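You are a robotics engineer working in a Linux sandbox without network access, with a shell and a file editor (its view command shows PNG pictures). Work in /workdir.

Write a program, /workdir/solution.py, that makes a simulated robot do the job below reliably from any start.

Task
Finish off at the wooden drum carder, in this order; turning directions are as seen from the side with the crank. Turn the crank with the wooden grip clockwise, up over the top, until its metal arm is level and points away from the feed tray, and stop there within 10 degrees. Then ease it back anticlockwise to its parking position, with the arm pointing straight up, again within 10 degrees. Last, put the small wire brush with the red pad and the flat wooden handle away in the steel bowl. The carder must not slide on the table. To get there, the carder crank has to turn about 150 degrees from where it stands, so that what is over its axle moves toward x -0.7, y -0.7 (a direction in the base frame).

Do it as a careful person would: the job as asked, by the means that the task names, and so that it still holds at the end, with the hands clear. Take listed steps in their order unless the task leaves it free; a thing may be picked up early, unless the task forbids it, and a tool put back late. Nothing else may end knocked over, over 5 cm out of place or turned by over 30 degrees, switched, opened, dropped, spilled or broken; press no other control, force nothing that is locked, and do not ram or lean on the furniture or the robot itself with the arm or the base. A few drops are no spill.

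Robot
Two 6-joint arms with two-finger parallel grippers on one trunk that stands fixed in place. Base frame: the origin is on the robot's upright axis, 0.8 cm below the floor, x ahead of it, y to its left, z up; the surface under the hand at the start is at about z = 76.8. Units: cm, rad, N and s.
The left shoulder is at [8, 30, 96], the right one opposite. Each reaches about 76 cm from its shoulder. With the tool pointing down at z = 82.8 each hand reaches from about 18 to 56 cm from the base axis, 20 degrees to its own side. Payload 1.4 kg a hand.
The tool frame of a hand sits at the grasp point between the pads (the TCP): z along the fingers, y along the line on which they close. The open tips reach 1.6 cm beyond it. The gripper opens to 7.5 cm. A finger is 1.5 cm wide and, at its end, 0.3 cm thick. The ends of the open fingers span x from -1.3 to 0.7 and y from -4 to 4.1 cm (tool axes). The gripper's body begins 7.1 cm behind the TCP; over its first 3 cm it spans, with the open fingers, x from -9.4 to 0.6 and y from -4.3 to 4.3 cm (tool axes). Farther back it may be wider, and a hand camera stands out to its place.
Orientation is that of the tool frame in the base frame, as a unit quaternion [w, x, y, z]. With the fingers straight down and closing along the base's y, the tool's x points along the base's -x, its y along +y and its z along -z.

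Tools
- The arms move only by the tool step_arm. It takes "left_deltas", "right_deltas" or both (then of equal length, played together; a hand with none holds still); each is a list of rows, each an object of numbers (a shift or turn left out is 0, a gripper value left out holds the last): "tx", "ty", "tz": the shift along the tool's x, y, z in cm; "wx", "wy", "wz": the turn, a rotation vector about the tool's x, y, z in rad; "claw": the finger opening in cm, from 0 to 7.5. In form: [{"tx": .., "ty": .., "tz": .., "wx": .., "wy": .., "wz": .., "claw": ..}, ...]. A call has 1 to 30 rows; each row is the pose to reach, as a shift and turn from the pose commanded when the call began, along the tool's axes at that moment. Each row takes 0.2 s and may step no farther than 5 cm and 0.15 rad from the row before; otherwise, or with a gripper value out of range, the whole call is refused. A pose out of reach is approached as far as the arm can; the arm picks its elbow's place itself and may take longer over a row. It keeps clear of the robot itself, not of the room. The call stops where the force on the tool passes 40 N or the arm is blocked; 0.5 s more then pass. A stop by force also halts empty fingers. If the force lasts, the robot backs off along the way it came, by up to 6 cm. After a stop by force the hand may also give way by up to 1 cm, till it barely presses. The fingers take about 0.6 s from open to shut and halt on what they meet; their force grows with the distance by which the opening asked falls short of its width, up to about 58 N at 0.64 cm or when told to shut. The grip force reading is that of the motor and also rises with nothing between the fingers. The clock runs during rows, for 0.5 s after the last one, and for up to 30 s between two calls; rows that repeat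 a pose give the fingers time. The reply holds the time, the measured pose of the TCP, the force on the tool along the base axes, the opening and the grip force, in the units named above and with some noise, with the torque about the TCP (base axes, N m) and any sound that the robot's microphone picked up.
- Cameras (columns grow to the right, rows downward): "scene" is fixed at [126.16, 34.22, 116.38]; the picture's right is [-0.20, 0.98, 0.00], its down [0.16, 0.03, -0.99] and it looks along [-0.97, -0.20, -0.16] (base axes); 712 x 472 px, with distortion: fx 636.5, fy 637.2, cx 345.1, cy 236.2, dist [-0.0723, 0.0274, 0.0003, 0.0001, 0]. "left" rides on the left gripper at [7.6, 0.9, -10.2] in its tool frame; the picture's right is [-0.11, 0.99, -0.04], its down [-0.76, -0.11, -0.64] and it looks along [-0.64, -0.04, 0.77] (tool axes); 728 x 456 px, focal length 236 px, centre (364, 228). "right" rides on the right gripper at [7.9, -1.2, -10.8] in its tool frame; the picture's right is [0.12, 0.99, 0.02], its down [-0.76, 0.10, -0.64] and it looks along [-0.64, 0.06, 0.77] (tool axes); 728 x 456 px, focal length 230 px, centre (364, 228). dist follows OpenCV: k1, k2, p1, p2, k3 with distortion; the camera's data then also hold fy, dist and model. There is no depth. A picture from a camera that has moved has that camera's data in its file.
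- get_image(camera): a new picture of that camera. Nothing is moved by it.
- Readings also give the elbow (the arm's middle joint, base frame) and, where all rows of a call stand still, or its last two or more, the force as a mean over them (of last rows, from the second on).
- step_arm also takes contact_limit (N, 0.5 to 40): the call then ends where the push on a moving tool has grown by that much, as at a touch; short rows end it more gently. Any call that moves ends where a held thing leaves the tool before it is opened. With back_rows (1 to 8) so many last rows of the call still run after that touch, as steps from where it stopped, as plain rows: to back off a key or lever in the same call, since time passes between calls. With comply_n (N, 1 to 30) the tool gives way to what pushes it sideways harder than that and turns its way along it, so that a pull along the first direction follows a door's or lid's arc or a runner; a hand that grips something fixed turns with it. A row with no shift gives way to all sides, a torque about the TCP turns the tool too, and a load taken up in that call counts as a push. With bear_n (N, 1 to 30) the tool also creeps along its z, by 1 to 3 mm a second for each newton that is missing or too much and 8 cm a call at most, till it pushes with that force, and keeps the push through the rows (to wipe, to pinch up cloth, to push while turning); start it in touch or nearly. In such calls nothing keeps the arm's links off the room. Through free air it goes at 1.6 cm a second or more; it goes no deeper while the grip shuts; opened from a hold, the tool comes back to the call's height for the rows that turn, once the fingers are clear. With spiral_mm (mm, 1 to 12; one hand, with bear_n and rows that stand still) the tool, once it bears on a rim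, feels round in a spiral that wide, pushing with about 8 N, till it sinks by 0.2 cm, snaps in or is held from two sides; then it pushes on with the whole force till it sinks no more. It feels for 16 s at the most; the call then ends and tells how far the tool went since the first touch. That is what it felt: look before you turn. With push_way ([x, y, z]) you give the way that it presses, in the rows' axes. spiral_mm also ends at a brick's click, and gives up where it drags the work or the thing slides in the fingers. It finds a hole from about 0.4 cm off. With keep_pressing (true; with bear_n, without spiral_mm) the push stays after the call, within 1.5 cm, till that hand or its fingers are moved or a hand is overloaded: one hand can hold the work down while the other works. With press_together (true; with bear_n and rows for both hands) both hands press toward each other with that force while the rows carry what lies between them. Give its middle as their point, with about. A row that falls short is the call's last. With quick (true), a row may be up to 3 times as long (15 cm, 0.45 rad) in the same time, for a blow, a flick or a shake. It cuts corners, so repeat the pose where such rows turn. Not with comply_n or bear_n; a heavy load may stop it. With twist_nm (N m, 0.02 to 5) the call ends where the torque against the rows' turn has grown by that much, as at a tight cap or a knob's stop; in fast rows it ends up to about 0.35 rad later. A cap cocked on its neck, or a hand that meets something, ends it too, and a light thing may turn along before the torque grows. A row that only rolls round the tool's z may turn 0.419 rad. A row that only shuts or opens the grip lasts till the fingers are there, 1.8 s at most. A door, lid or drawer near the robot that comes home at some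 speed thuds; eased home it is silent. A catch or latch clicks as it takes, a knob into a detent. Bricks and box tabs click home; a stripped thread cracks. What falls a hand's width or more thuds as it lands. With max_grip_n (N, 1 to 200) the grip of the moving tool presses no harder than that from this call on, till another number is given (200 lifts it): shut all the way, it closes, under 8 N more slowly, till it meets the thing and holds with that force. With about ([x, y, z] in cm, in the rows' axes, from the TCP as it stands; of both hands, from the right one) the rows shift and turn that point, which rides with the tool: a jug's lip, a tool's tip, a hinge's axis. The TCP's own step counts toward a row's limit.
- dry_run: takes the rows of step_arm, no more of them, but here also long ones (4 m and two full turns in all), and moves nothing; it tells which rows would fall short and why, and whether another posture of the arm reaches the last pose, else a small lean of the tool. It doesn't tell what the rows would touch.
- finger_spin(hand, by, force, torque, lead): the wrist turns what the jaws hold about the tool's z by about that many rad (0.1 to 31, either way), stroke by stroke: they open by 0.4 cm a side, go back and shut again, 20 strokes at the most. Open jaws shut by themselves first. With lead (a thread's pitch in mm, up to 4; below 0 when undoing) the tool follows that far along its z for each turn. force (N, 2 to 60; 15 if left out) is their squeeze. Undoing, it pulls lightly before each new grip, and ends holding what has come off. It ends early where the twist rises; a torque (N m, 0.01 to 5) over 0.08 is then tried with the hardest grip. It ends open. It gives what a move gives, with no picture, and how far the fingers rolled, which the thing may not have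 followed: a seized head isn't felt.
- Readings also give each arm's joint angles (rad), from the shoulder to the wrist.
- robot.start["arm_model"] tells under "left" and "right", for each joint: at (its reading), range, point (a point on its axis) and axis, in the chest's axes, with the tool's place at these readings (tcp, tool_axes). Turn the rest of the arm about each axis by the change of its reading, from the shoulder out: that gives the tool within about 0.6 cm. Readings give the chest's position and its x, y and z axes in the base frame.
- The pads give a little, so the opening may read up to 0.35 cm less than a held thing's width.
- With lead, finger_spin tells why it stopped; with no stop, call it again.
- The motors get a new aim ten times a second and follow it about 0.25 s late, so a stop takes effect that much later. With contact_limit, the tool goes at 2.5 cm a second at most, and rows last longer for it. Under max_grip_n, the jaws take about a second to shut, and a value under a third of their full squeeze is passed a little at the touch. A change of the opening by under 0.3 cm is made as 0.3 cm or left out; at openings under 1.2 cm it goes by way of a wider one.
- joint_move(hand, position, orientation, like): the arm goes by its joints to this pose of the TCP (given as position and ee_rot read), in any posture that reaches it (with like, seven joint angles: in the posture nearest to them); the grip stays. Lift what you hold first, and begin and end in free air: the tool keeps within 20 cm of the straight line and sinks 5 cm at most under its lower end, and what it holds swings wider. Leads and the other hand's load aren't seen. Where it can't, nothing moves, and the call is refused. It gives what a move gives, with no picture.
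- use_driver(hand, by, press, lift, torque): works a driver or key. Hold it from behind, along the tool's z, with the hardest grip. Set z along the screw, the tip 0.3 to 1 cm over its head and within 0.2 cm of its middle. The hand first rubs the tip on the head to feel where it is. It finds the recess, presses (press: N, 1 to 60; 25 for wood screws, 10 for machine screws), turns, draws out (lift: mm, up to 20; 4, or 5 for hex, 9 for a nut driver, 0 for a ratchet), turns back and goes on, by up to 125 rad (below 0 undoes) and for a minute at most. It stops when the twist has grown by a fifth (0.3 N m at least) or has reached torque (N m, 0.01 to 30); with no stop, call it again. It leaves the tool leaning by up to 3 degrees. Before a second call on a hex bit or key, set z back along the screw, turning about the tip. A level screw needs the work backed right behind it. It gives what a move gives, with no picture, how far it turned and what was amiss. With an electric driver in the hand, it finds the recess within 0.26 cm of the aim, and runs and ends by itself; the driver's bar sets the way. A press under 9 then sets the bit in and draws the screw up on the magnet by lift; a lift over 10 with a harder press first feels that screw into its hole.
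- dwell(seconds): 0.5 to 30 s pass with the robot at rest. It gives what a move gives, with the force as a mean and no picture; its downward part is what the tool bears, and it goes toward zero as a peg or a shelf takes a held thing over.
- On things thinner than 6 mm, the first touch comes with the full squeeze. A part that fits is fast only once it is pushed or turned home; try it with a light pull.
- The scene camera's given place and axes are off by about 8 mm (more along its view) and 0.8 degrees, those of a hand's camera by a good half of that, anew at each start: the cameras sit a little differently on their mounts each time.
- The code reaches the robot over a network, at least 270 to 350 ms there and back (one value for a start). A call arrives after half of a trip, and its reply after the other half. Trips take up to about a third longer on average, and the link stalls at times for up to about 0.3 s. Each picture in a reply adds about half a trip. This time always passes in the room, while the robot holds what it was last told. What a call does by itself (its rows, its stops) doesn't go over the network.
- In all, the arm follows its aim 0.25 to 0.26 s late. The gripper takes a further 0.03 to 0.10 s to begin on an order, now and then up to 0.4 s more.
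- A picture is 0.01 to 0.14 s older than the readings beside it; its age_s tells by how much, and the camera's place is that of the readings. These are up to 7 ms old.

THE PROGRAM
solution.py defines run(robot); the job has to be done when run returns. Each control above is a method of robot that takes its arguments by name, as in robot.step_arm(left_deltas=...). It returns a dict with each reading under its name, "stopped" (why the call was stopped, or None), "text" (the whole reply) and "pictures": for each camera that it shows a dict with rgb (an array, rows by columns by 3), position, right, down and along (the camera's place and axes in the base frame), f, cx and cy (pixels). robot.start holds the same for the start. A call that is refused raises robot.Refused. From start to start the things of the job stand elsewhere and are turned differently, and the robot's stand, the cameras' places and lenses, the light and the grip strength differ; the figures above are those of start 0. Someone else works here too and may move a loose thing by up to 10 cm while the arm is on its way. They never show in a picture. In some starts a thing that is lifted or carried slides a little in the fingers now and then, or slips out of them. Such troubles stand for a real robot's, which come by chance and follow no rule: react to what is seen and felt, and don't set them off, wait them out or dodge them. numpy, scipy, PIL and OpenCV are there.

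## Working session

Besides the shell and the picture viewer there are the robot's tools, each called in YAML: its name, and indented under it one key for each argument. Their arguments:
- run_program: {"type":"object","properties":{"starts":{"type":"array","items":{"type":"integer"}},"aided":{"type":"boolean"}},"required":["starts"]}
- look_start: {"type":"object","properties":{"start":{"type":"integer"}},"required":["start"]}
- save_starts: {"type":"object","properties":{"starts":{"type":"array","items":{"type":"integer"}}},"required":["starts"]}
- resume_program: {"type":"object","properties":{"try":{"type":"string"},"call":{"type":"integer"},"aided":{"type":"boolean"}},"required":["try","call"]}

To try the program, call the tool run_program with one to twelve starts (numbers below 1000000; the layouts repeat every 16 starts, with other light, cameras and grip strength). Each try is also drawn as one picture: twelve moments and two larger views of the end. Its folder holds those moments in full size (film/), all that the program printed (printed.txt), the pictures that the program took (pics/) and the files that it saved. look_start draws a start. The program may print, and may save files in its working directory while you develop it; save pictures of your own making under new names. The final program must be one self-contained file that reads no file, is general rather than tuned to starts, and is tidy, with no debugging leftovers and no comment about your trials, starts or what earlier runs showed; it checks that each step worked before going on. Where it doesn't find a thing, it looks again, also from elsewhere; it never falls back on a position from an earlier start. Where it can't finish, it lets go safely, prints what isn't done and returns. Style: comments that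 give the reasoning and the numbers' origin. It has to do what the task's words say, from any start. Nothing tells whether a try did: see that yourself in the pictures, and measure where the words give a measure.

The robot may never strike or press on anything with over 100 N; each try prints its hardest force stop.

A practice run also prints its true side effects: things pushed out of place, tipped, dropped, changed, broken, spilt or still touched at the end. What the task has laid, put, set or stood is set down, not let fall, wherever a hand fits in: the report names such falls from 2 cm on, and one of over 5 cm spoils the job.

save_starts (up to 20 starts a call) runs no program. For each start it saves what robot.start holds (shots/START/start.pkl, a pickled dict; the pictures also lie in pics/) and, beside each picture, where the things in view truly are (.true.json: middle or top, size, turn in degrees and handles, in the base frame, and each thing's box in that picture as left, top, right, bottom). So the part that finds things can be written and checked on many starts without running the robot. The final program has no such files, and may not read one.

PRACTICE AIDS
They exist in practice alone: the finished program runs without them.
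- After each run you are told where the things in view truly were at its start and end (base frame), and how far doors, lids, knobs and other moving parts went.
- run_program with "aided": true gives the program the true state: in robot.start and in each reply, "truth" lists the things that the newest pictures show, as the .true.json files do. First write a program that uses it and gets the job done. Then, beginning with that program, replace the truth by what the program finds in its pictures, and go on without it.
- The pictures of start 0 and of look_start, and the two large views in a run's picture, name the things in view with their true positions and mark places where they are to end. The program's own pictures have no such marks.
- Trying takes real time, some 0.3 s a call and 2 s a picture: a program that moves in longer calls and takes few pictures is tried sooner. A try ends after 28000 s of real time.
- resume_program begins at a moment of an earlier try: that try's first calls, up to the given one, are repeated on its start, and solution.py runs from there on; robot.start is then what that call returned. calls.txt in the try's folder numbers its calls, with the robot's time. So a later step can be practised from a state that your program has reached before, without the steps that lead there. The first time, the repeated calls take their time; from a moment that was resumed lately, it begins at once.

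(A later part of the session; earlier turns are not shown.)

run_program:
  starts: [300,301,302,303,304,305,306,309,311,312,54323,918283]

```text
start 300: the program ran to its end; ended at 198 s after 112 calls; force stops 0; side effects: none; picture: runs/027_start300/film.png
truly, at the start (base frame, cm): carder crank middle [62.7, -12.8, 90.7], turned to -100.0 degrees (shut 0.0, open 360.0); wire flick brush middle [37.4, -1.8, 77.3], turned -129.0 degrees; steel mixing bowl middle [55.7, 14.3, 80.6], turned -132.0 degrees; doffer pin middle [29.0, -54.5, 76.8], turned -111.0 degrees; white packing brush middle [49.4, -41.2, 78.7], turned -63.0 degrees; carding drum middle [70.9, -24.4, 89.4], turned to -100.0 degrees (shut 0.0, open 360.0); wooden crank grip middle [62.5, -5.2, 93.7], turned to -0.0 degrees (shut 0.0, open 360.0); flat screwdriver middle [13.3, -57.5, 77.5], turned -53.0 degrees; drum carder middle [81.6, -15.5, 87.7], turned -136.0 degrees
truly, at the end (base frame, cm): carder crank middle [61.1, -14.4, 92.0], turned to -38.7 degrees (shut 0.0, open 360.0); wire flick brush middle [58.0, 18.2, 83.7], turned -120.0 degrees; steel mixing bowl middle [55.7, 14.3, 80.6], turned -131.0 degrees; wooden crank grip middle [57.1, -10.4, 97.9], turned to -63.0 degrees (shut 0.0, open 360.0); doffer pin middle [29.0, -54.5, 76.8], turned -111.0 degrees; flat screwdriver middle [13.3, -57.5, 77.5], turned -53.0 degrees; white packing brush middle [49.4, -41.2, 78.7], turned -63.0 degrees; carding drum middle [70.9, -24.5, 89.5], turned to -38.7 degrees (shut 0.0, open 360.0); drum carder middle [81.6, -15.5, 87.7], turned -136.0 degrees; small carding roller middle [84.9, -16.8, 90.5], turned to 10.4 degrees (shut 0.0, open 360.0)
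truly, parts that move: carder crank turns from 0 (shut) to 360 (open) degrees: -100 at the start, -100 to 49.7 on the way, -38.7 at the end; carding drum turns from 0 (shut) to 360 (open) degrees: -100 at the start, -100 to 49.7 on the way, -38.7 at the end; wooden crank grip turns from 0 (shut) to 360 (open) degrees: -0 at the start, -149.7 to -0 on the way, -63 at the end; small carding roller turns from 0 (shut) to 360 (open) degrees: 26.8 at the start, -13.3 to 26.8 on the way, 10.4 at the end
Done: turning the crank level.
Done: parking the crank.
Done: putting the brush in the bowl.
Done: seeing that the crank is still parked.

start 301: the program ran to its end; ended at 187 s after 105 calls; force stops 0; side effects: none; picture: runs/027_start301/film.png
truly, at the start (base frame, cm): carder crank middle [61.6, -9.0, 91.7], turned to -100.0 degrees (shut 0.0, open 360.0); wire flick brush middle [36.6, -1.0, 78.2], turned -146.0 degrees; steel mixing bowl middle [52.1, 15.6, 81.6], turned -137.0 degrees; doffer pin middle [35.9, -52.5, 77.7], turned -92.0 degrees; white packing brush middle [50.8, -39.0, 79.7], turned -65.0 degrees; carding drum middle [71.3, -19.4, 90.4], turned to -100.0 degrees (shut 0.0, open 360.0); wooden crank grip middle [60.3, -1.5, 94.6], turned to -0.0 degrees (shut 0.0, open 360.0)
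truly, at the end (base frame, cm): carder crank middle [60.1, -10.9, 93.0], turned to -38.0 degrees (shut 0.0, open 360.0); wire flick brush middle [54.6, 19.4, 84.6], turned -122.0 degrees; steel mixing bowl middle [52.1, 15.5, 81.6], turned -135.0 degrees; wooden crank grip middle [55.6, -7.5, 98.9], turned to -64.7 degrees (shut 0.0, open 360.0); doffer pin middle [35.9, -52.5, 77.7], turned -92.0 degrees; flat screwdriver middle [23.4, -62.6, 78.4], turned -74.0 degrees; white packing brush middle [50.8, -39.0, 79.7], turned -65.0 degrees; carding drum middle [71.2, -19.5, 90.5], turned to -38.0 degrees (shut 0.0, open 360.0); drum carder middle [80.6, -9.2, 88.7], turned -129.0 degrees; small carding roller middle [84.0, -9.9, 91.4], turned to 10.2 degrees (shut 0.0, open 360.0)
truly, parts that move: carder crank turns from 0 (shut) to 360 (open) degrees: -100 at the start, -100.6 to 48.8 on the way, -38 at the end; carding drum turns from 0 (shut) to 360 (open) degrees: -100 at the start, -100.6 to 48.8 on the way, -38 at the end; wooden crank grip turns from 0 (shut) to 360 (open) degrees: -0 at the start, -150.2 to -0 on the way, -64.7 at the end; small carding roller turns from 0 (shut) to 360 (open) degrees: 26.8 at the start, -13.1 to 27 on the way, 10.2 at the end
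Done: turning the crank level.
Done: parking the crank.
Done: putting the brush in the bowl.
Done: seeing that the crank is still parked.

start 302: the program ran to its end; ended at 193 s after 113 calls; force stops 0; side effects: none; picture: runs/027_start302/film.png
truly, at the start (base frame, cm): carder crank middle [62.5, -16.2, 91.7], turned to -100.0 degrees (shut 0.0, open 360.0); wire flick brush middle [38.0, -5.4, 78.3], turned -148.0 degrees; steel mixing bowl middle [55.2, 10.8, 81.6], turned -144.0 degrees; white packing brush middle [50.0, -43.9, 79.7], turned -24.0 degrees; doffer pin middle [39.3, -54.6, 77.8], turned -7.0 degrees; carding drum middle [71.1, -27.6, 90.4], turned to -100.0 degrees (shut 0.0, open 360.0); wooden crank grip middle [62.1, -8.6, 94.7], turned to -0.0 degrees (shut 0.0, open 360.0); idler pulley middle [74.4, -44.1, 90.4], turned to 95.9 degrees (shut 0.0, open 360.0); drum carder middle [81.5, -18.3, 88.7], turned -134.0 degrees; belt tension pulley middle [84.0, -34.3, 81.6], turned to 142.4 degrees (shut 0.0, open 360.0)
truly, at the end (base frame, cm): carder crank middle [60.9, -17.9, 93.0], turned to -38.9 degrees (shut 0.0, open 360.0); wire flick brush middle [58.6, 13.8, 84.7], turned -135.0 degrees; steel mixing bowl middle [55.2, 10.6, 81.6], turned -144.0 degrees; wooden crank grip middle [56.8, -14.0, 98.9], turned to -62.6 degrees (shut 0.0, open 360.0); doffer pin middle [39.3, -54.6, 77.8], turned -7.0 degrees; white packing brush middle [50.0, -43.9, 79.7], turned -24.0 degrees; flat screwdriver middle [17.9, -73.6, 78.6], turned -85.0 degrees; carding drum middle [71.1, -27.6, 90.5], turned to -38.9 degrees (shut 0.0, open 360.0); drum carder middle [81.5, -18.3, 88.7], turned -134.0 degrees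; small carding roller middle [84.8, -19.4, 91.5], turned to 10.4 degrees (shut 0.0, open 360.0)
truly, parts that move: carder crank turns from 0 (shut) to 360 (open) degrees: -100 at the start, -100 to 48.7 on the way, -38.9 at the end; carding drum turns from 0 (shut) to 360 (open) degrees: -100 at the start, -100 to 48.7 on the way, -38.9 at the end; wooden crank grip turns from 0 (shut) to 360 (open) degrees: -0 at the start, -148.3 to -0 on the way, -62.6 at the end; idler pulley turns from 0 (shut) to 360 (open) degrees: 95.9 at the start, -46.7 to 95.9 on the way, 37.3 at the end; belt tension pulley turns from 0 (shut) to 360 (open) degrees: 142.4 at the start, -69.3 to 142.4 on the way, 55.4 at the end; small carding roller turns from 0 (shut) to 360 (open) degrees: 26.8 at the start, -13.1 to 26.8 on the way, 10.4 at the end
Done: turning the crank level.
Done: parking the crank.
Done: putting the brush in the bowl.
Done: seeing that the crank is still parked.

start 303: the program ran to its end; ended at 189 s after 110 calls; force stops 0; side effects: none; picture: runs/027_start303/film.png
truly, at the start (base frame, cm): carder crank middle [67.5, -5.0, 90.8], turned to -100.0 degrees (shut 0.0, open 360.0); wire flick brush middle [42.3, 3.6, 77.4], turned -122.0 degrees; steel mixing bowl middle [58.9, 19.4, 80.7], turned -126.0 degrees; doffer pin middle [38.7, -40.0, 77.0], turned -21.0 degrees; white packing brush middle [55.0, -33.2, 78.8], turned -42.0 degrees; flat screwdriver middle [21.2, -55.0, 77.7], turned -91.0 degrees; wooden crank grip middle [66.7, 2.6, 93.8], turned to -0.0 degrees (shut 0.0, open 360.0); carding drum middle [76.6, -15.9, 89.5], turned to -100.0 degrees (shut 0.0, open 360.0)
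truly, at the end (base frame, cm): carder crank middle [66.0, -6.7, 92.1], turned to -38.0 degrees (shut 0.0, open 360.0); wire flick brush middle [61.5, 23.2, 83.8], turned -122.0 degrees; steel mixing bowl middle [58.9, 19.4, 80.7], turned -126.0 degrees; wooden crank grip middle [61.6, -3.1, 98.1], turned to -65.0 degrees (shut 0.0, open 360.0); flat screwdriver middle [21.2, -55.0, 77.7], turned -91.0 degrees; doffer pin middle [38.7, -40.0, 77.0], turned -21.0 degrees; carding drum middle [76.5, -16.0, 89.7], turned to -38.0 degrees (shut 0.0, open 360.0); sponge middle [7.1, -81.4, 91.5]; white packing brush middle [55.0, -33.2, 78.8], turned -42.0 degrees; drum carder middle [86.5, -6.2, 87.8], turned -132.0 degrees; small carding roller middle [89.9, -7.2, 90.6], turned to 10.2 degrees (shut 0.0, open 360.0)
truly, parts that move: carder crank turns from 0 (shut) to 360 (open) degrees: -100 at the start, -100.6 to 50 on the way, -38 at the end; wooden crank grip turns from 0 (shut) to 360 (open) degrees: -0 at the start, -152 to -0 on the way, -65 at the end; carding drum turns from 0 (shut) to 360 (open) degrees: -100 at the start, -100.6 to 50 on the way, -38 at the end; small carding roller turns from 0 (shut) to 360 (open) degrees: 26.8 at the start, -13.4 to 27 on the way, 10.2 at the end
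Done: turning the crank level.
Done: parking the crank.
Done: putting the brush in the bowl.
Done: seeing that the crank is still parked.

start 304: the program ran to its end; ended at 198 s after 118 calls; force stops 0; side effects: none; picture: runs/027_start304/film.png
truly, at the start (base frame, cm): carder crank middle [66.7, -0.7, 91.6], turned to -100.0 degrees (shut 0.0, open 360.0); wire flick brush middle [42.2, 8.6, 78.1], turned -148.0 degrees; steel mixing bowl middle [58.2, 26.3, 81.5], turned -148.0 degrees; doffer pin middle [33.0, -39.5, 77.7], turned 10.0 degrees; white packing brush middle [55.0, -29.8, 79.6], turned -60.0 degrees; flat screwdriver middle [26.7, -55.5, 78.4], turned 4.0 degrees; wooden crank grip middle [66.0, 6.9, 94.5], turned to -0.0 degrees (shut 0.0, open 360.0); carding drum middle [75.6, -11.8, 90.3], turned to -100.0 degrees (shut 0.0, open 360.0)
truly, at the end (base frame, cm): carder crank middle [65.1, -2.4, 92.9], turned to -37.7 degrees (shut 0.0, open 360.0); wire flick brush middle [59.5, 30.7, 84.6], turned -108.0 degrees; steel mixing bowl middle [58.1, 26.3, 81.5], turned -147.0 degrees; wooden crank grip middle [60.8, 1.3, 98.8], turned to -65.1 degrees (shut 0.0, open 360.0); doffer pin middle [33.0, -39.5, 77.7], turned 10.0 degrees; flat screwdriver middle [26.7, -55.5, 78.4], turned 4.0 degrees; sponge middle [5.0, -76.0, 92.2]; white packing brush middle [55.0, -29.8, 79.6], turned -60.0 degrees; carding drum middle [75.6, -11.8, 90.4], turned to -37.7 degrees (shut 0.0, open 360.0); drum carder middle [85.7, -2.2, 88.6], turned -133.0 degrees
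truly, parts that move: carder crank turns from 0 (shut) to 360 (open) degrees: -100 at the start, -101.3 to 48.8 on the way, -37.7 at the end; wooden crank grip turns from 0 (shut) to 360 (open) degrees: -0 at the start, -150.4 to 0.1 on the way, -65.1 at the end; carding drum turns from 0 (shut) to 360 (open) degrees: -100 at the start, -101.3 to 48.8 on the way, -37.7 at the end; small carding roller turns from 0 (shut) to 360 (open) degrees: 26.8 at the start, -13.1 to 27.2 on the way, 10.1 at the end; kitchen scale tare button slides from 0 (shut) to 2 (open) mm: -0 at the start, -0 to -0 on the way, -0 at the end
Done: turning the crank level.
Done: parking the crank.
Done: putting the brush in the bowl.
Done: seeing that the crank is still parked.

start 305: the program ran to its end; ended at 195 s after 110 calls; force stops 0; side effects: none; picture: runs/027_start305/film.png
truly, at the start (base frame, cm): carder crank middle [57.6, -17.3, 91.0], turned to -100.0 degrees (shut 0.0, open 360.0); wire flick brush middle [34.2, -4.7, 77.5], turned -138.0 degrees; steel mixing bowl middle [52.2, 9.0, 80.9], turned -143.0 degrees; white packing brush middle [43.2, -42.9, 79.0], turned -43.0 degrees; carding drum middle [65.3, -29.3, 89.7], turned to -100.0 degrees (shut 0.0, open 360.0); doffer pin middle [33.0, -53.3, 77.1], turned -21.0 degrees; wooden crank grip middle [57.7, -9.6, 93.9], turned to -0.0 degrees (shut 0.0, open 360.0); idler pulley middle [67.3, -46.0, 89.7], turned to 95.9 degrees (shut 0.0, open 360.0); drum carder middle [76.3, -20.8, 88.0], turned -139.0 degrees; belt tension pulley middle [77.6, -37.0, 80.9], turned to 142.4 degrees (shut 0.0, open 360.0); small carding roller middle [79.6, -22.2, 90.7], turned to 26.8 degrees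 (shut 0.0, open 360.0)
truly, at the end (base frame, cm): carder crank middle [55.9, -18.8, 92.3], turned to -38.0 degrees (shut 0.0, open 360.0); wire flick brush middle [55.7, 12.0, 83.9], turned -139.0 degrees; steel mixing bowl middle [52.2, 9.0, 80.9], turned -145.0 degrees; wooden crank grip middle [52.0, -14.7, 98.2], turned to -63.0 degrees (shut 0.0, open 360.0); doffer pin middle [33.0, -53.3, 77.1], turned -21.0 degrees; white packing brush middle [43.2, -42.9, 79.0], turned -43.0 degrees; flat screwdriver middle [6.1, -62.5, 77.6], turned -35.0 degrees; carding drum middle [65.3, -29.3, 89.8], turned to -38.0 degrees (shut 0.0, open 360.0); idler pulley middle [67.3, -46.0, 89.7], turned to 36.5 degrees (shut 0.0, open 360.0); drum carder middle [76.3, -20.8, 88.0], turned -139.0 degrees
truly, parts that move: carder crank turns from 0 (shut) to 360 (open) degrees: -100 at the start, -100 to 48.3 on the way, -38 at the end; carding drum turns from 0 (shut) to 360 (open) degrees: -100 at the start, -100 to 48.3 on the way, -38 at the end; wooden crank grip turns from 0 (shut) to 360 (open) degrees: -0 at the start, -148.3 to -0 on the way, -63 at the end; idler pulley turns from 0 (shut) to 360 (open) degrees: 95.9 at the start, -46.4 to 95.9 on the way, 36.5 at the end; belt tension pulley turns from 0 (shut) to 360 (open) degrees: 142.4 at the start, -68.9 to 142.4 on the way, 54.1 at the end; small carding roller turns from 0 (shut) to 360 (open) degrees: 26.8 at the start, -13 to 26.8 on the way, 10.2 at the end
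Done: turning the crank level.
Done: parking the crank.
Done: putting the brush in the bowl.
Done: seeing that the crank is still parked.

start 306: the program ran to its end; ended at 198 s after 114 calls; force stops 0; side effects: none; picture: runs/027_start306/film.png
truly, at the start (base frame, cm): carder crank middle [67.7, -11.3, 90.7], turned to -100.0 degrees (shut 0.0, open 360.0); wire flick brush middle [43.0, 1.4, 77.3], turned -119.0 degrees; steel mixing bowl middle [60.6, 14.6, 80.6], turned -155.0 degrees; doffer pin middle [38.7, -45.4, 76.8], turned 0.0 degrees; white packing brush middle [54.3, -38.6, 78.7], turned -70.0 degrees; carding drum middle [75.5, -23.2, 89.4], turned to -100.0 degrees (shut 0.0, open 360.0); wooden crank grip middle [67.8, -3.6, 93.7], turned to -0.0 degrees (shut 0.0, open 360.0); flat screwdriver middle [15.2, -62.2, 77.6], turned -117.0 degrees
truly, at the end (base frame, cm): carder crank middle [66.0, -12.8, 92.0], turned to -38.6 degrees (shut 0.0, open 360.0); wire flick brush middle [62.6, 18.6, 83.8], turned -120.0 degrees; steel mixing bowl middle [60.4, 14.3, 80.6], turned -149.0 degrees; wooden crank grip middle [62.1, -8.7, 97.9], turned to -65.0 degrees (shut 0.0, open 360.0); doffer pin middle [38.7, -45.4, 76.8], turned 0.0 degrees; flat screwdriver middle [15.2, -62.2, 77.6], turned -117.0 degrees; white packing brush middle [54.3, -38.6, 78.7], turned -70.0 degrees; carding drum middle [75.5, -23.2, 89.5], turned to -38.6 degrees (shut 0.0, open 360.0); drum carder middle [86.5, -14.6, 87.7], turned -138.0 degrees
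truly, parts that move: carder crank turns from 0 (shut) to 360 (open) degrees: -100 at the start, -100.9 to 49.2 on the way, -38.6 at the end; carding drum turns from 0 (shut) to 360 (open) degrees: -100 at the start, -100.9 to 49.2 on the way, -38.6 at the end; wooden crank grip turns from 0 (shut) to 360 (open) degrees: -0 at the start, -152.2 to -0 on the way, -65 at the end; small carding roller turns from 0 (shut) to 360 (open) degrees: 26.8 at the start, -13.2 to 27.1 on the way, 10.4 at the end
Done: turning the crank level.
Done: parking the crank.
Done: putting the brush in the bowl.
Done: seeing that the crank is still parked.

start 309: the program ran to its end; ended at 214 s after 119 calls; force stops 0; side effects: none; picture: runs/027_start309/film.png
truly, at the start (base frame, cm): carder crank middle [56.5, -21.4, 90.6], turned to -100.0 degrees (shut 0.0, open 360.0); wire flick brush middle [33.1, -9.3, 77.1], turned -137.0 degrees; steel mixing bowl middle [51.8, 5.2, 80.5], turned -154.0 degrees; white packing brush middle [39.9, -47.7, 78.5], turned -49.0 degrees; carding drum middle [63.8, -33.6, 89.3], turned to -100.0 degrees (shut 0.0, open 360.0); wooden crank grip middle [56.9, -13.8, 93.5], turned to -0.0 degrees (shut 0.0, open 360.0); idler pulley middle [65.2, -50.4, 89.3], turned to 95.9 degrees (shut 0.0, open 360.0); drum carder middle [75.1, -25.5, 87.5], turned -141.0 degrees; small carding roller middle [78.3, -27.0, 90.3], turned to 26.8 degrees (shut 0.0, open 360.0)
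truly, at the end (base frame, cm): carder crank middle [54.7, -22.9, 91.9], turned to -38.7 degrees (shut 0.0, open 360.0); wire flick brush middle [55.1, 8.3, 83.5], turned -135.0 degrees; steel mixing bowl middle [51.8, 5.0, 80.5], turned -151.0 degrees; wooden crank grip middle [51.0, -18.6, 97.8], turned to -64.4 degrees (shut 0.0, open 360.0); doffer pin middle [27.7, -61.5, 76.6], turned -32.0 degrees; white packing brush middle [39.9, -47.7, 78.5], turned -49.0 degrees; flat screwdriver middle [9.9, -62.3, 77.3], turned -107.0 degrees; carding drum middle [63.7, -33.6, 89.4], turned to -38.7 degrees (shut 0.0, open 360.0); drum carder middle [75.1, -25.5, 87.5], turned -141.0 degrees; small carding roller middle [78.3, -27.0, 90.3], turned to 10.4 degrees (shut 0.0, open 360.0)
truly, parts that move: carder crank turns from 0 (shut) to 360 (open) degrees: -100 at the start, -100.8 to 49.4 on the way, -38.7 at the end; carding drum turns from 0 (shut) to 360 (open) degrees: -100 at the start, -100.8 to 49.4 on the way, -38.7 at the end; wooden crank grip turns from 0 (shut) to 360 (open) degrees: -0 at the start, -151.2 to -0 on the way, -64.4 at the end; idler pulley turns from 0 (shut) to 360 (open) degrees: 95.9 at the start, -47.4 to 96.6 on the way, 37.1 at the end; small carding roller turns from 0 (shut) to 360 (open) degrees: 26.8 at the start, -13.3 to 27 on the way, 10.4 at the end
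Done: turning the crank level.
Done: parking the crank.
Done: putting the brush in the bowl.
Done: seeing that the crank is still parked.

start 311: the program ran to its end; ended at 204 s after 116 calls; force stops 0; side effects: none; picture: runs/027_start311/film.png
truly, at the start (base frame, cm): carder crank middle [65.7, -13.6, 90.5], turned to -100.0 degrees (shut 0.0, open 360.0); wire flick brush middle [41.3, 0.5, 77.0], turned -131.0 degrees; steel mixing bowl middle [60.5, 13.7, 80.4], turned -130.0 degrees; doffer pin middle [28.4, -49.1, 76.6], turned -111.0 degrees; white packing brush middle [50.8, -39.0, 78.4], turned -39.0 degrees; carding drum middle [73.0, -25.8, 89.2], turned to -100.0 degrees (shut 0.0, open 360.0); wooden crank grip middle [66.1, -6.0, 93.4], turned to -0.0 degrees (shut 0.0, open 360.0); idler pulley middle [74.4, -42.6, 89.2], turned to 95.9 degrees (shut 0.0, open 360.0)
truly, at the end (base frame, cm): carder crank middle [63.9, -15.1, 91.8], turned to -37.6 degrees (shut 0.0, open 360.0); wire flick brush middle [62.1, 17.6, 83.4], turned -110.0 degrees; steel mixing bowl middle [60.4, 13.2, 80.4], turned -123.0 degrees; wooden crank grip middle [60.1, -10.8, 97.7], turned to -64.7 degrees (shut 0.0, open 360.0); doffer pin middle [28.4, -49.1, 76.6], turned -111.0 degrees; flat screwdriver middle [12.8, -56.1, 77.1], turned -119.0 degrees; white packing brush middle [50.8, -39.0, 78.4], turned -39.0 degrees; carding drum middle [72.9, -25.8, 89.3], turned to -37.6 degrees (shut 0.0, open 360.0); drum carder middle [84.3, -17.7, 87.4], turned -141.0 degrees
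truly, parts that move: carder crank turns from 0 (shut) to 360 (open) degrees: -100 at the start, -100.9 to 48.8 on the way, -37.6 at the end; carding drum turns from 0 (shut) to 360 (open) degrees: -100 at the start, -100.9 to 48.8 on the way, -37.6 at the end; wooden crank grip turns from 0 (shut) to 360 (open) degrees: -0 at the start, -150 to -0 on the way, -64.7 at the end; idler pulley turns from 0 (shut) to 360 (open) degrees: 95.9 at the start, -46.8 to 96.8 on the way, 36.1 at the end; small carding roller turns from 0 (shut) to 360 (open) degrees: 26.8 at the start, -13.1 to 27.1 on the way, 10.1 at the end
Done: turning the crank level.
Done: parking the crank.
Done: putting the brush in the bowl.
Done: seeing that the crank is still parked.

start 312: the program ran to its end; ended at 203 s after 116 calls; force stops 0; side effects: none; picture: runs/027_start312/film.png
truly, at the start (base frame, cm): carder crank middle [58.2, -26.5, 90.5], turned to -100.0 degrees (shut 0.0, open 360.0); wire flick brush middle [34.4, -14.0, 77.1], turned -136.0 degrees; steel mixing bowl middle [51.6, 1.0, 80.4], turned -149.0 degrees; wooden crank grip middle [58.6, -18.8, 93.5], turned to -0.0 degrees (shut 0.0, open 360.0); carding drum middle [65.5, -38.7, 89.2], turned to -100.0 degrees (shut 0.0, open 360.0); white packing brush middle [42.8, -52.4, 78.5], turned -42.0 degrees; doffer pin middle [20.7, -57.2, 76.7], turned -55.0 degrees; drum carder middle [76.8, -30.6, 87.5], turned -141.0 degrees; idler pulley middle [66.9, -55.5, 89.2], turned to 95.9 degrees (shut 0.0, open 360.0); small carding roller middle [80.0, -32.1, 90.3], turned to 26.8 degrees (shut 0.0, open 360.0)
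truly, at the end (base frame, cm): carder crank middle [56.4, -27.9, 91.8], turned to -38.3 degrees (shut 0.0, open 360.0); wire flick brush middle [54.9, 4.2, 83.5], turned -135.0 degrees; steel mixing bowl middle [51.5, 0.9, 80.4], turned -147.0 degrees; wooden crank grip middle [52.7, -23.7, 97.7], turned to -62.3 degrees (shut 0.0, open 360.0); doffer pin middle [20.7, -57.2, 76.7], turned -55.0 degrees; white packing brush middle [42.8, -52.4, 78.5], turned -42.0 degrees; carding drum middle [65.4, -38.7, 89.3], turned to -38.3 degrees (shut 0.0, open 360.0); flat screwdriver middle [4.9, -72.4, 77.3], turned -87.0 degrees; idler pulley middle [66.9, -55.5, 89.2], turned to 36.8 degrees (shut 0.0, open 360.0); drum carder middle [76.8, -30.6, 87.5], turned -141.0 degrees
truly, parts that move: carder crank turns from 0 (shut) to 360 (open) degrees: -100 at the start, -100 to 49.4 on the way, -38.3 at the end; wooden crank grip turns from 0 (shut) to 360 (open) degrees: -0 at the start, -148 to -0 on the way, -62.3 at the end; carding drum turns from 0 (shut) to 360 (open) degrees: -100 at the start, -100 to 49.4 on the way, -38.3 at the end; idler pulley turns from 0 (shut) to 360 (open) degrees: 95.9 at the start, -47.4 to 95.9 on the way, 36.8 at the end; small carding roller turns from 0 (shut) to 360 (open) degrees: 26.8 at the start, -13.3 to 26.8 on the way, 10.3 at the end
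Done: turning the crank level.
Done: parking the crank.
Done: putting the brush in the bowl.
Done: seeing that the crank is still parked.

start 54323: the program ran to its end; ended at 226 s after 130 calls; force stops 0; side effects: none; picture: runs/027_start54323/film.png
truly, at the start (base frame, cm): carder crank middle [58.7, -11.9, 91.3], turned to -100.0 degrees (shut 0.0, open 360.0); wire flick brush middle [33.7, -2.2, 77.8], turned -122.0 degrees; steel mixing bowl middle [48.3, 14.3, 81.2], turned -145.0 degrees; white packing brush middle [46.9, -39.8, 79.2], turned -28.0 degrees; doffer pin middle [30.3, -48.7, 77.4], turned -2.0 degrees; carding drum middle [67.9, -22.7, 89.9], turned to -100.0 degrees (shut 0.0, open 360.0); wooden crank grip middle [57.7, -4.3, 94.2], turned to -0.0 degrees (shut 0.0, open 360.0); drum carder middle [77.7, -12.8, 88.2], turned -131.0 degrees; small carding roller middle [81.1, -13.7, 91.0], turned to 26.8 degrees (shut 0.0, open 360.0)
truly, at the end (base frame, cm): carder crank middle [57.1, -13.7, 92.5], turned to -37.9 degrees (shut 0.0, open 360.0); wire flick brush middle [50.4, 18.4, 84.2], turned -119.0 degrees; steel mixing bowl middle [48.3, 14.2, 81.2], turned -145.0 degrees; wooden crank grip middle [52.7, -10.1, 98.5], turned to -65.1 degrees (shut 0.0, open 360.0); doffer pin middle [30.3, -48.7, 77.4], turned -2.0 degrees; flat screwdriver middle [19.7, -69.7, 78.0], turned -1.0 degrees; white packing brush middle [46.9, -39.8, 79.2], turned -28.0 degrees; carding drum middle [67.9, -22.7, 90.1], turned to -37.9 degrees (shut 0.0, open 360.0); drum carder middle [77.7, -12.8, 88.2], turned -131.0 degrees; small carding roller middle [81.1, -13.7, 91.0], turned to 10.2 degrees (shut 0.0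, open 360.0)
truly, parts that move: carder crank turns from 0 (shut) to 360 (open) degrees: -100 at the start, -100.1 to 48.5 on the way, -37.9 at the end; carding drum turns from 0 (shut) to 360 (open) degrees: -100 at the start, -100.1 to 48.5 on the way, -37.9 at the end; wooden crank grip turns from 0 (shut) to 360 (open) degrees: -0 at the start, -150.1 to -0 on the way, -65.1 at the end; small carding roller turns from 0 (shut) to 360 (open) degrees: 26.8 at the start, -13 to 26.9 on the way, 10.2 at the end
Done: turning the crank level.
Done: parking the crank.
Backing off: the left arm was stopped (stopped in row 3 (left hand): the held thing left the tool; the commanded pose is now the measured one).
Done: putting the brush in the bowl.
Done: seeing that the crank is still parked.

start 918283: the program ran to its end; ended at 206 s after 115 calls; force stops 0; side effects: none; picture: runs/027_start918283/film.png
truly, at the start (base frame, cm): carder crank middle [64.7, 2.0, 90.0], turned to -100.0 degrees (shut 0.0, open 360.0); wire flick brush middle [39.8, 9.1, 76.6], turned -125.0 degrees; steel mixing bowl middle [53.6, 27.5, 79.9], turned -138.0 degrees; doffer pin middle [40.9, -33.1, 76.1], turned -43.0 degrees; white packing brush middle [55.3, -26.9, 78.0], turned -37.0 degrees; wooden crank grip middle [63.5, 9.6, 93.0], turned to -0.0 degrees (shut 0.0, open 360.0); flat screwdriver middle [23.8, -58.8, 76.8], turned -10.0 degrees; carding drum middle [74.4, -8.4, 88.7], turned to -100.0 degrees (shut 0.0, open 360.0)
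truly, at the end (base frame, cm): carder crank middle [63.3, 0.2, 91.3], turned to -38.1 degrees (shut 0.0, open 360.0); wire flick brush middle [54.8, 32.1, 83.0], turned -105.0 degrees; steel mixing bowl middle [53.6, 27.4, 79.9], turned -137.0 degrees; wooden crank grip middle [58.7, 3.6, 97.2], turned to -63.7 degrees (shut 0.0, open 360.0); flat screwdriver middle [23.8, -58.8, 76.8], turned -10.0 degrees; doffer pin middle [40.9, -33.1, 76.1], turned -43.0 degrees; sponge middle [8.5, -77.6, 90.6]; carding drum middle [74.4, -8.5, 88.8], turned to -38.1 degrees (shut 0.0, open 360.0); kitchen scale tare button middle [43.8, -75.8, 77.1], slid to -0.0 (shut 0.0, open 0.2); drum carder middle [83.8, 1.8, 87.0], turned -129.0 degrees; white packing brush middle [55.3, -26.9, 78.0], turned -37.0 degrees; small carding roller middle [87.2, 1.0, 89.8], turned to 10.2 degrees (shut 0.0, open 360.0)
truly, parts that move: carder crank turns from 0 (shut) to 360 (open) degrees: -100 at the start, -100.3 to 49.6 on the way, -38.1 at the end; wooden crank grip turns from 0 (shut) to 360 (open) degrees: -0 at the start, -150.4 to -0 on the way, -63.7 at the end; carding drum turns from 0 (shut) to 360 (open) degrees: -100 at the start, -100.3 to 49.6 on the way, -38.1 at the end; small carding roller turns from 0 (shut) to 360 (open) degrees: 26.8 at the start, -13.3 to 26.9 on the way, 10.2 at the end; kitchen scale tare button slides from 0 (shut) to 2 (open) mm: -0 at the start, -0 to -0 on the way, -0 at the end
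Done: turning the crank level.
Done: parking the crank.
Done: putting the brush in the bowl.
Done: seeing that the crank is still parked.
```

View /workdir/runs/027_start54323/film.png

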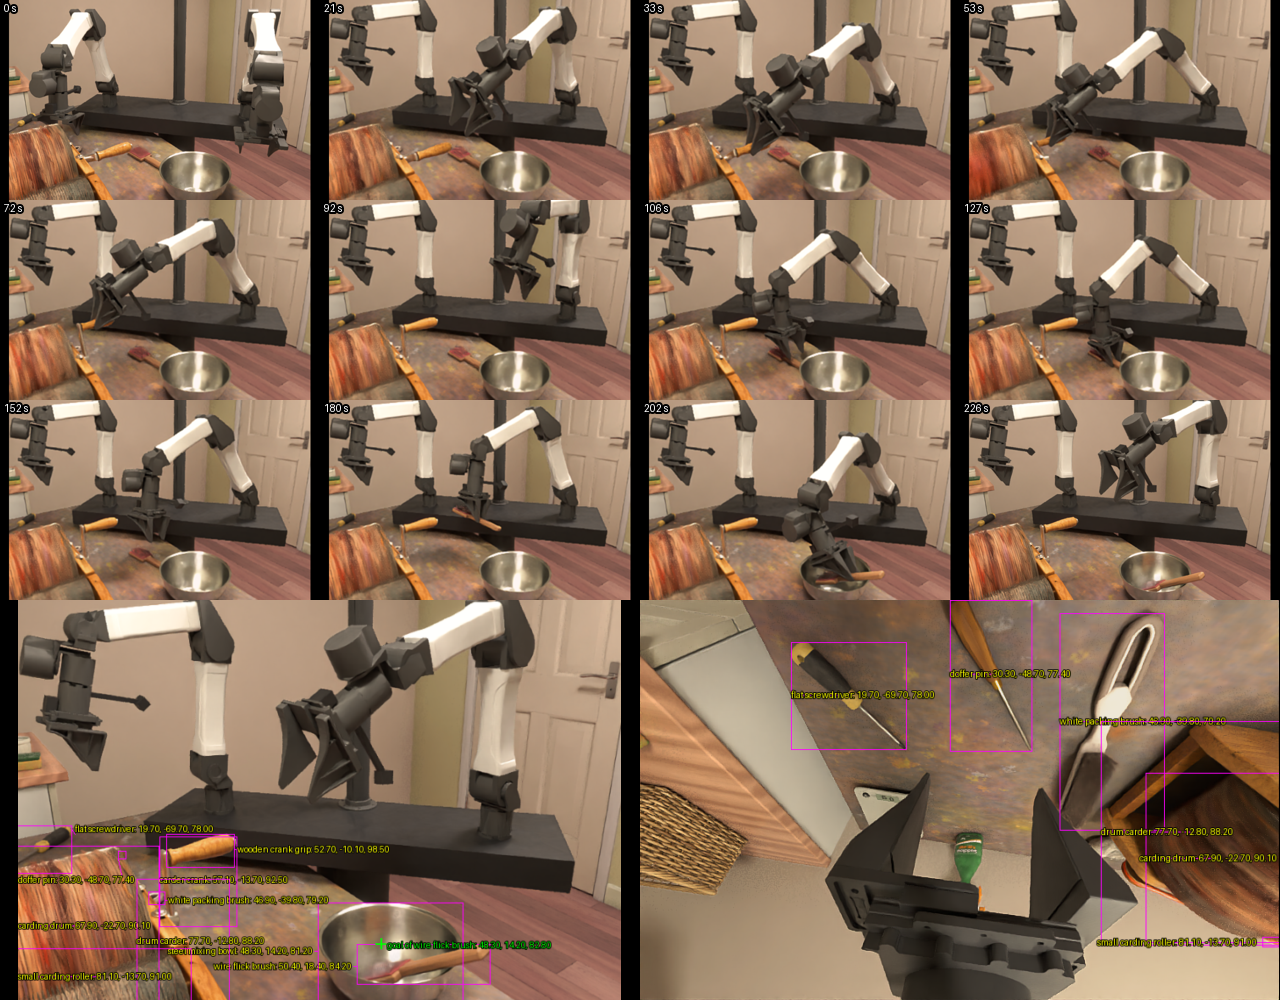

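```bash
cd /workdir && cmp solution.py runs/027_start54323/solution.py && echo same && grep -n "^import\|^from\|print(" solution.py && wc -l solution.py
```

```text
same
9:import itertools
10:from contextlib import suppress
12:import cv2
13:import numpy as np
14:from scipy.optimize import least_squares
15:from scipy.spatial.transform import Rotation
799:            print(f"The crank has strayed by {abs(self.angle - PARKED) / DEG:.0f} degrees; parking it again.")
1153:            print(f"Backing off: {reason}.")
1171:        print(f"Done: {to_do.pop(0)}.")
1173:        print(f"Done: {to_do.pop(0)}.")
1175:        print(f"Done: {to_do.pop(0)}.")
1177:        print(f"Done: {to_do.pop(0)}.")
1179:        print(f"Not done: {'; '.join(to_do)} ({trouble}).")
1179 solution.py
```

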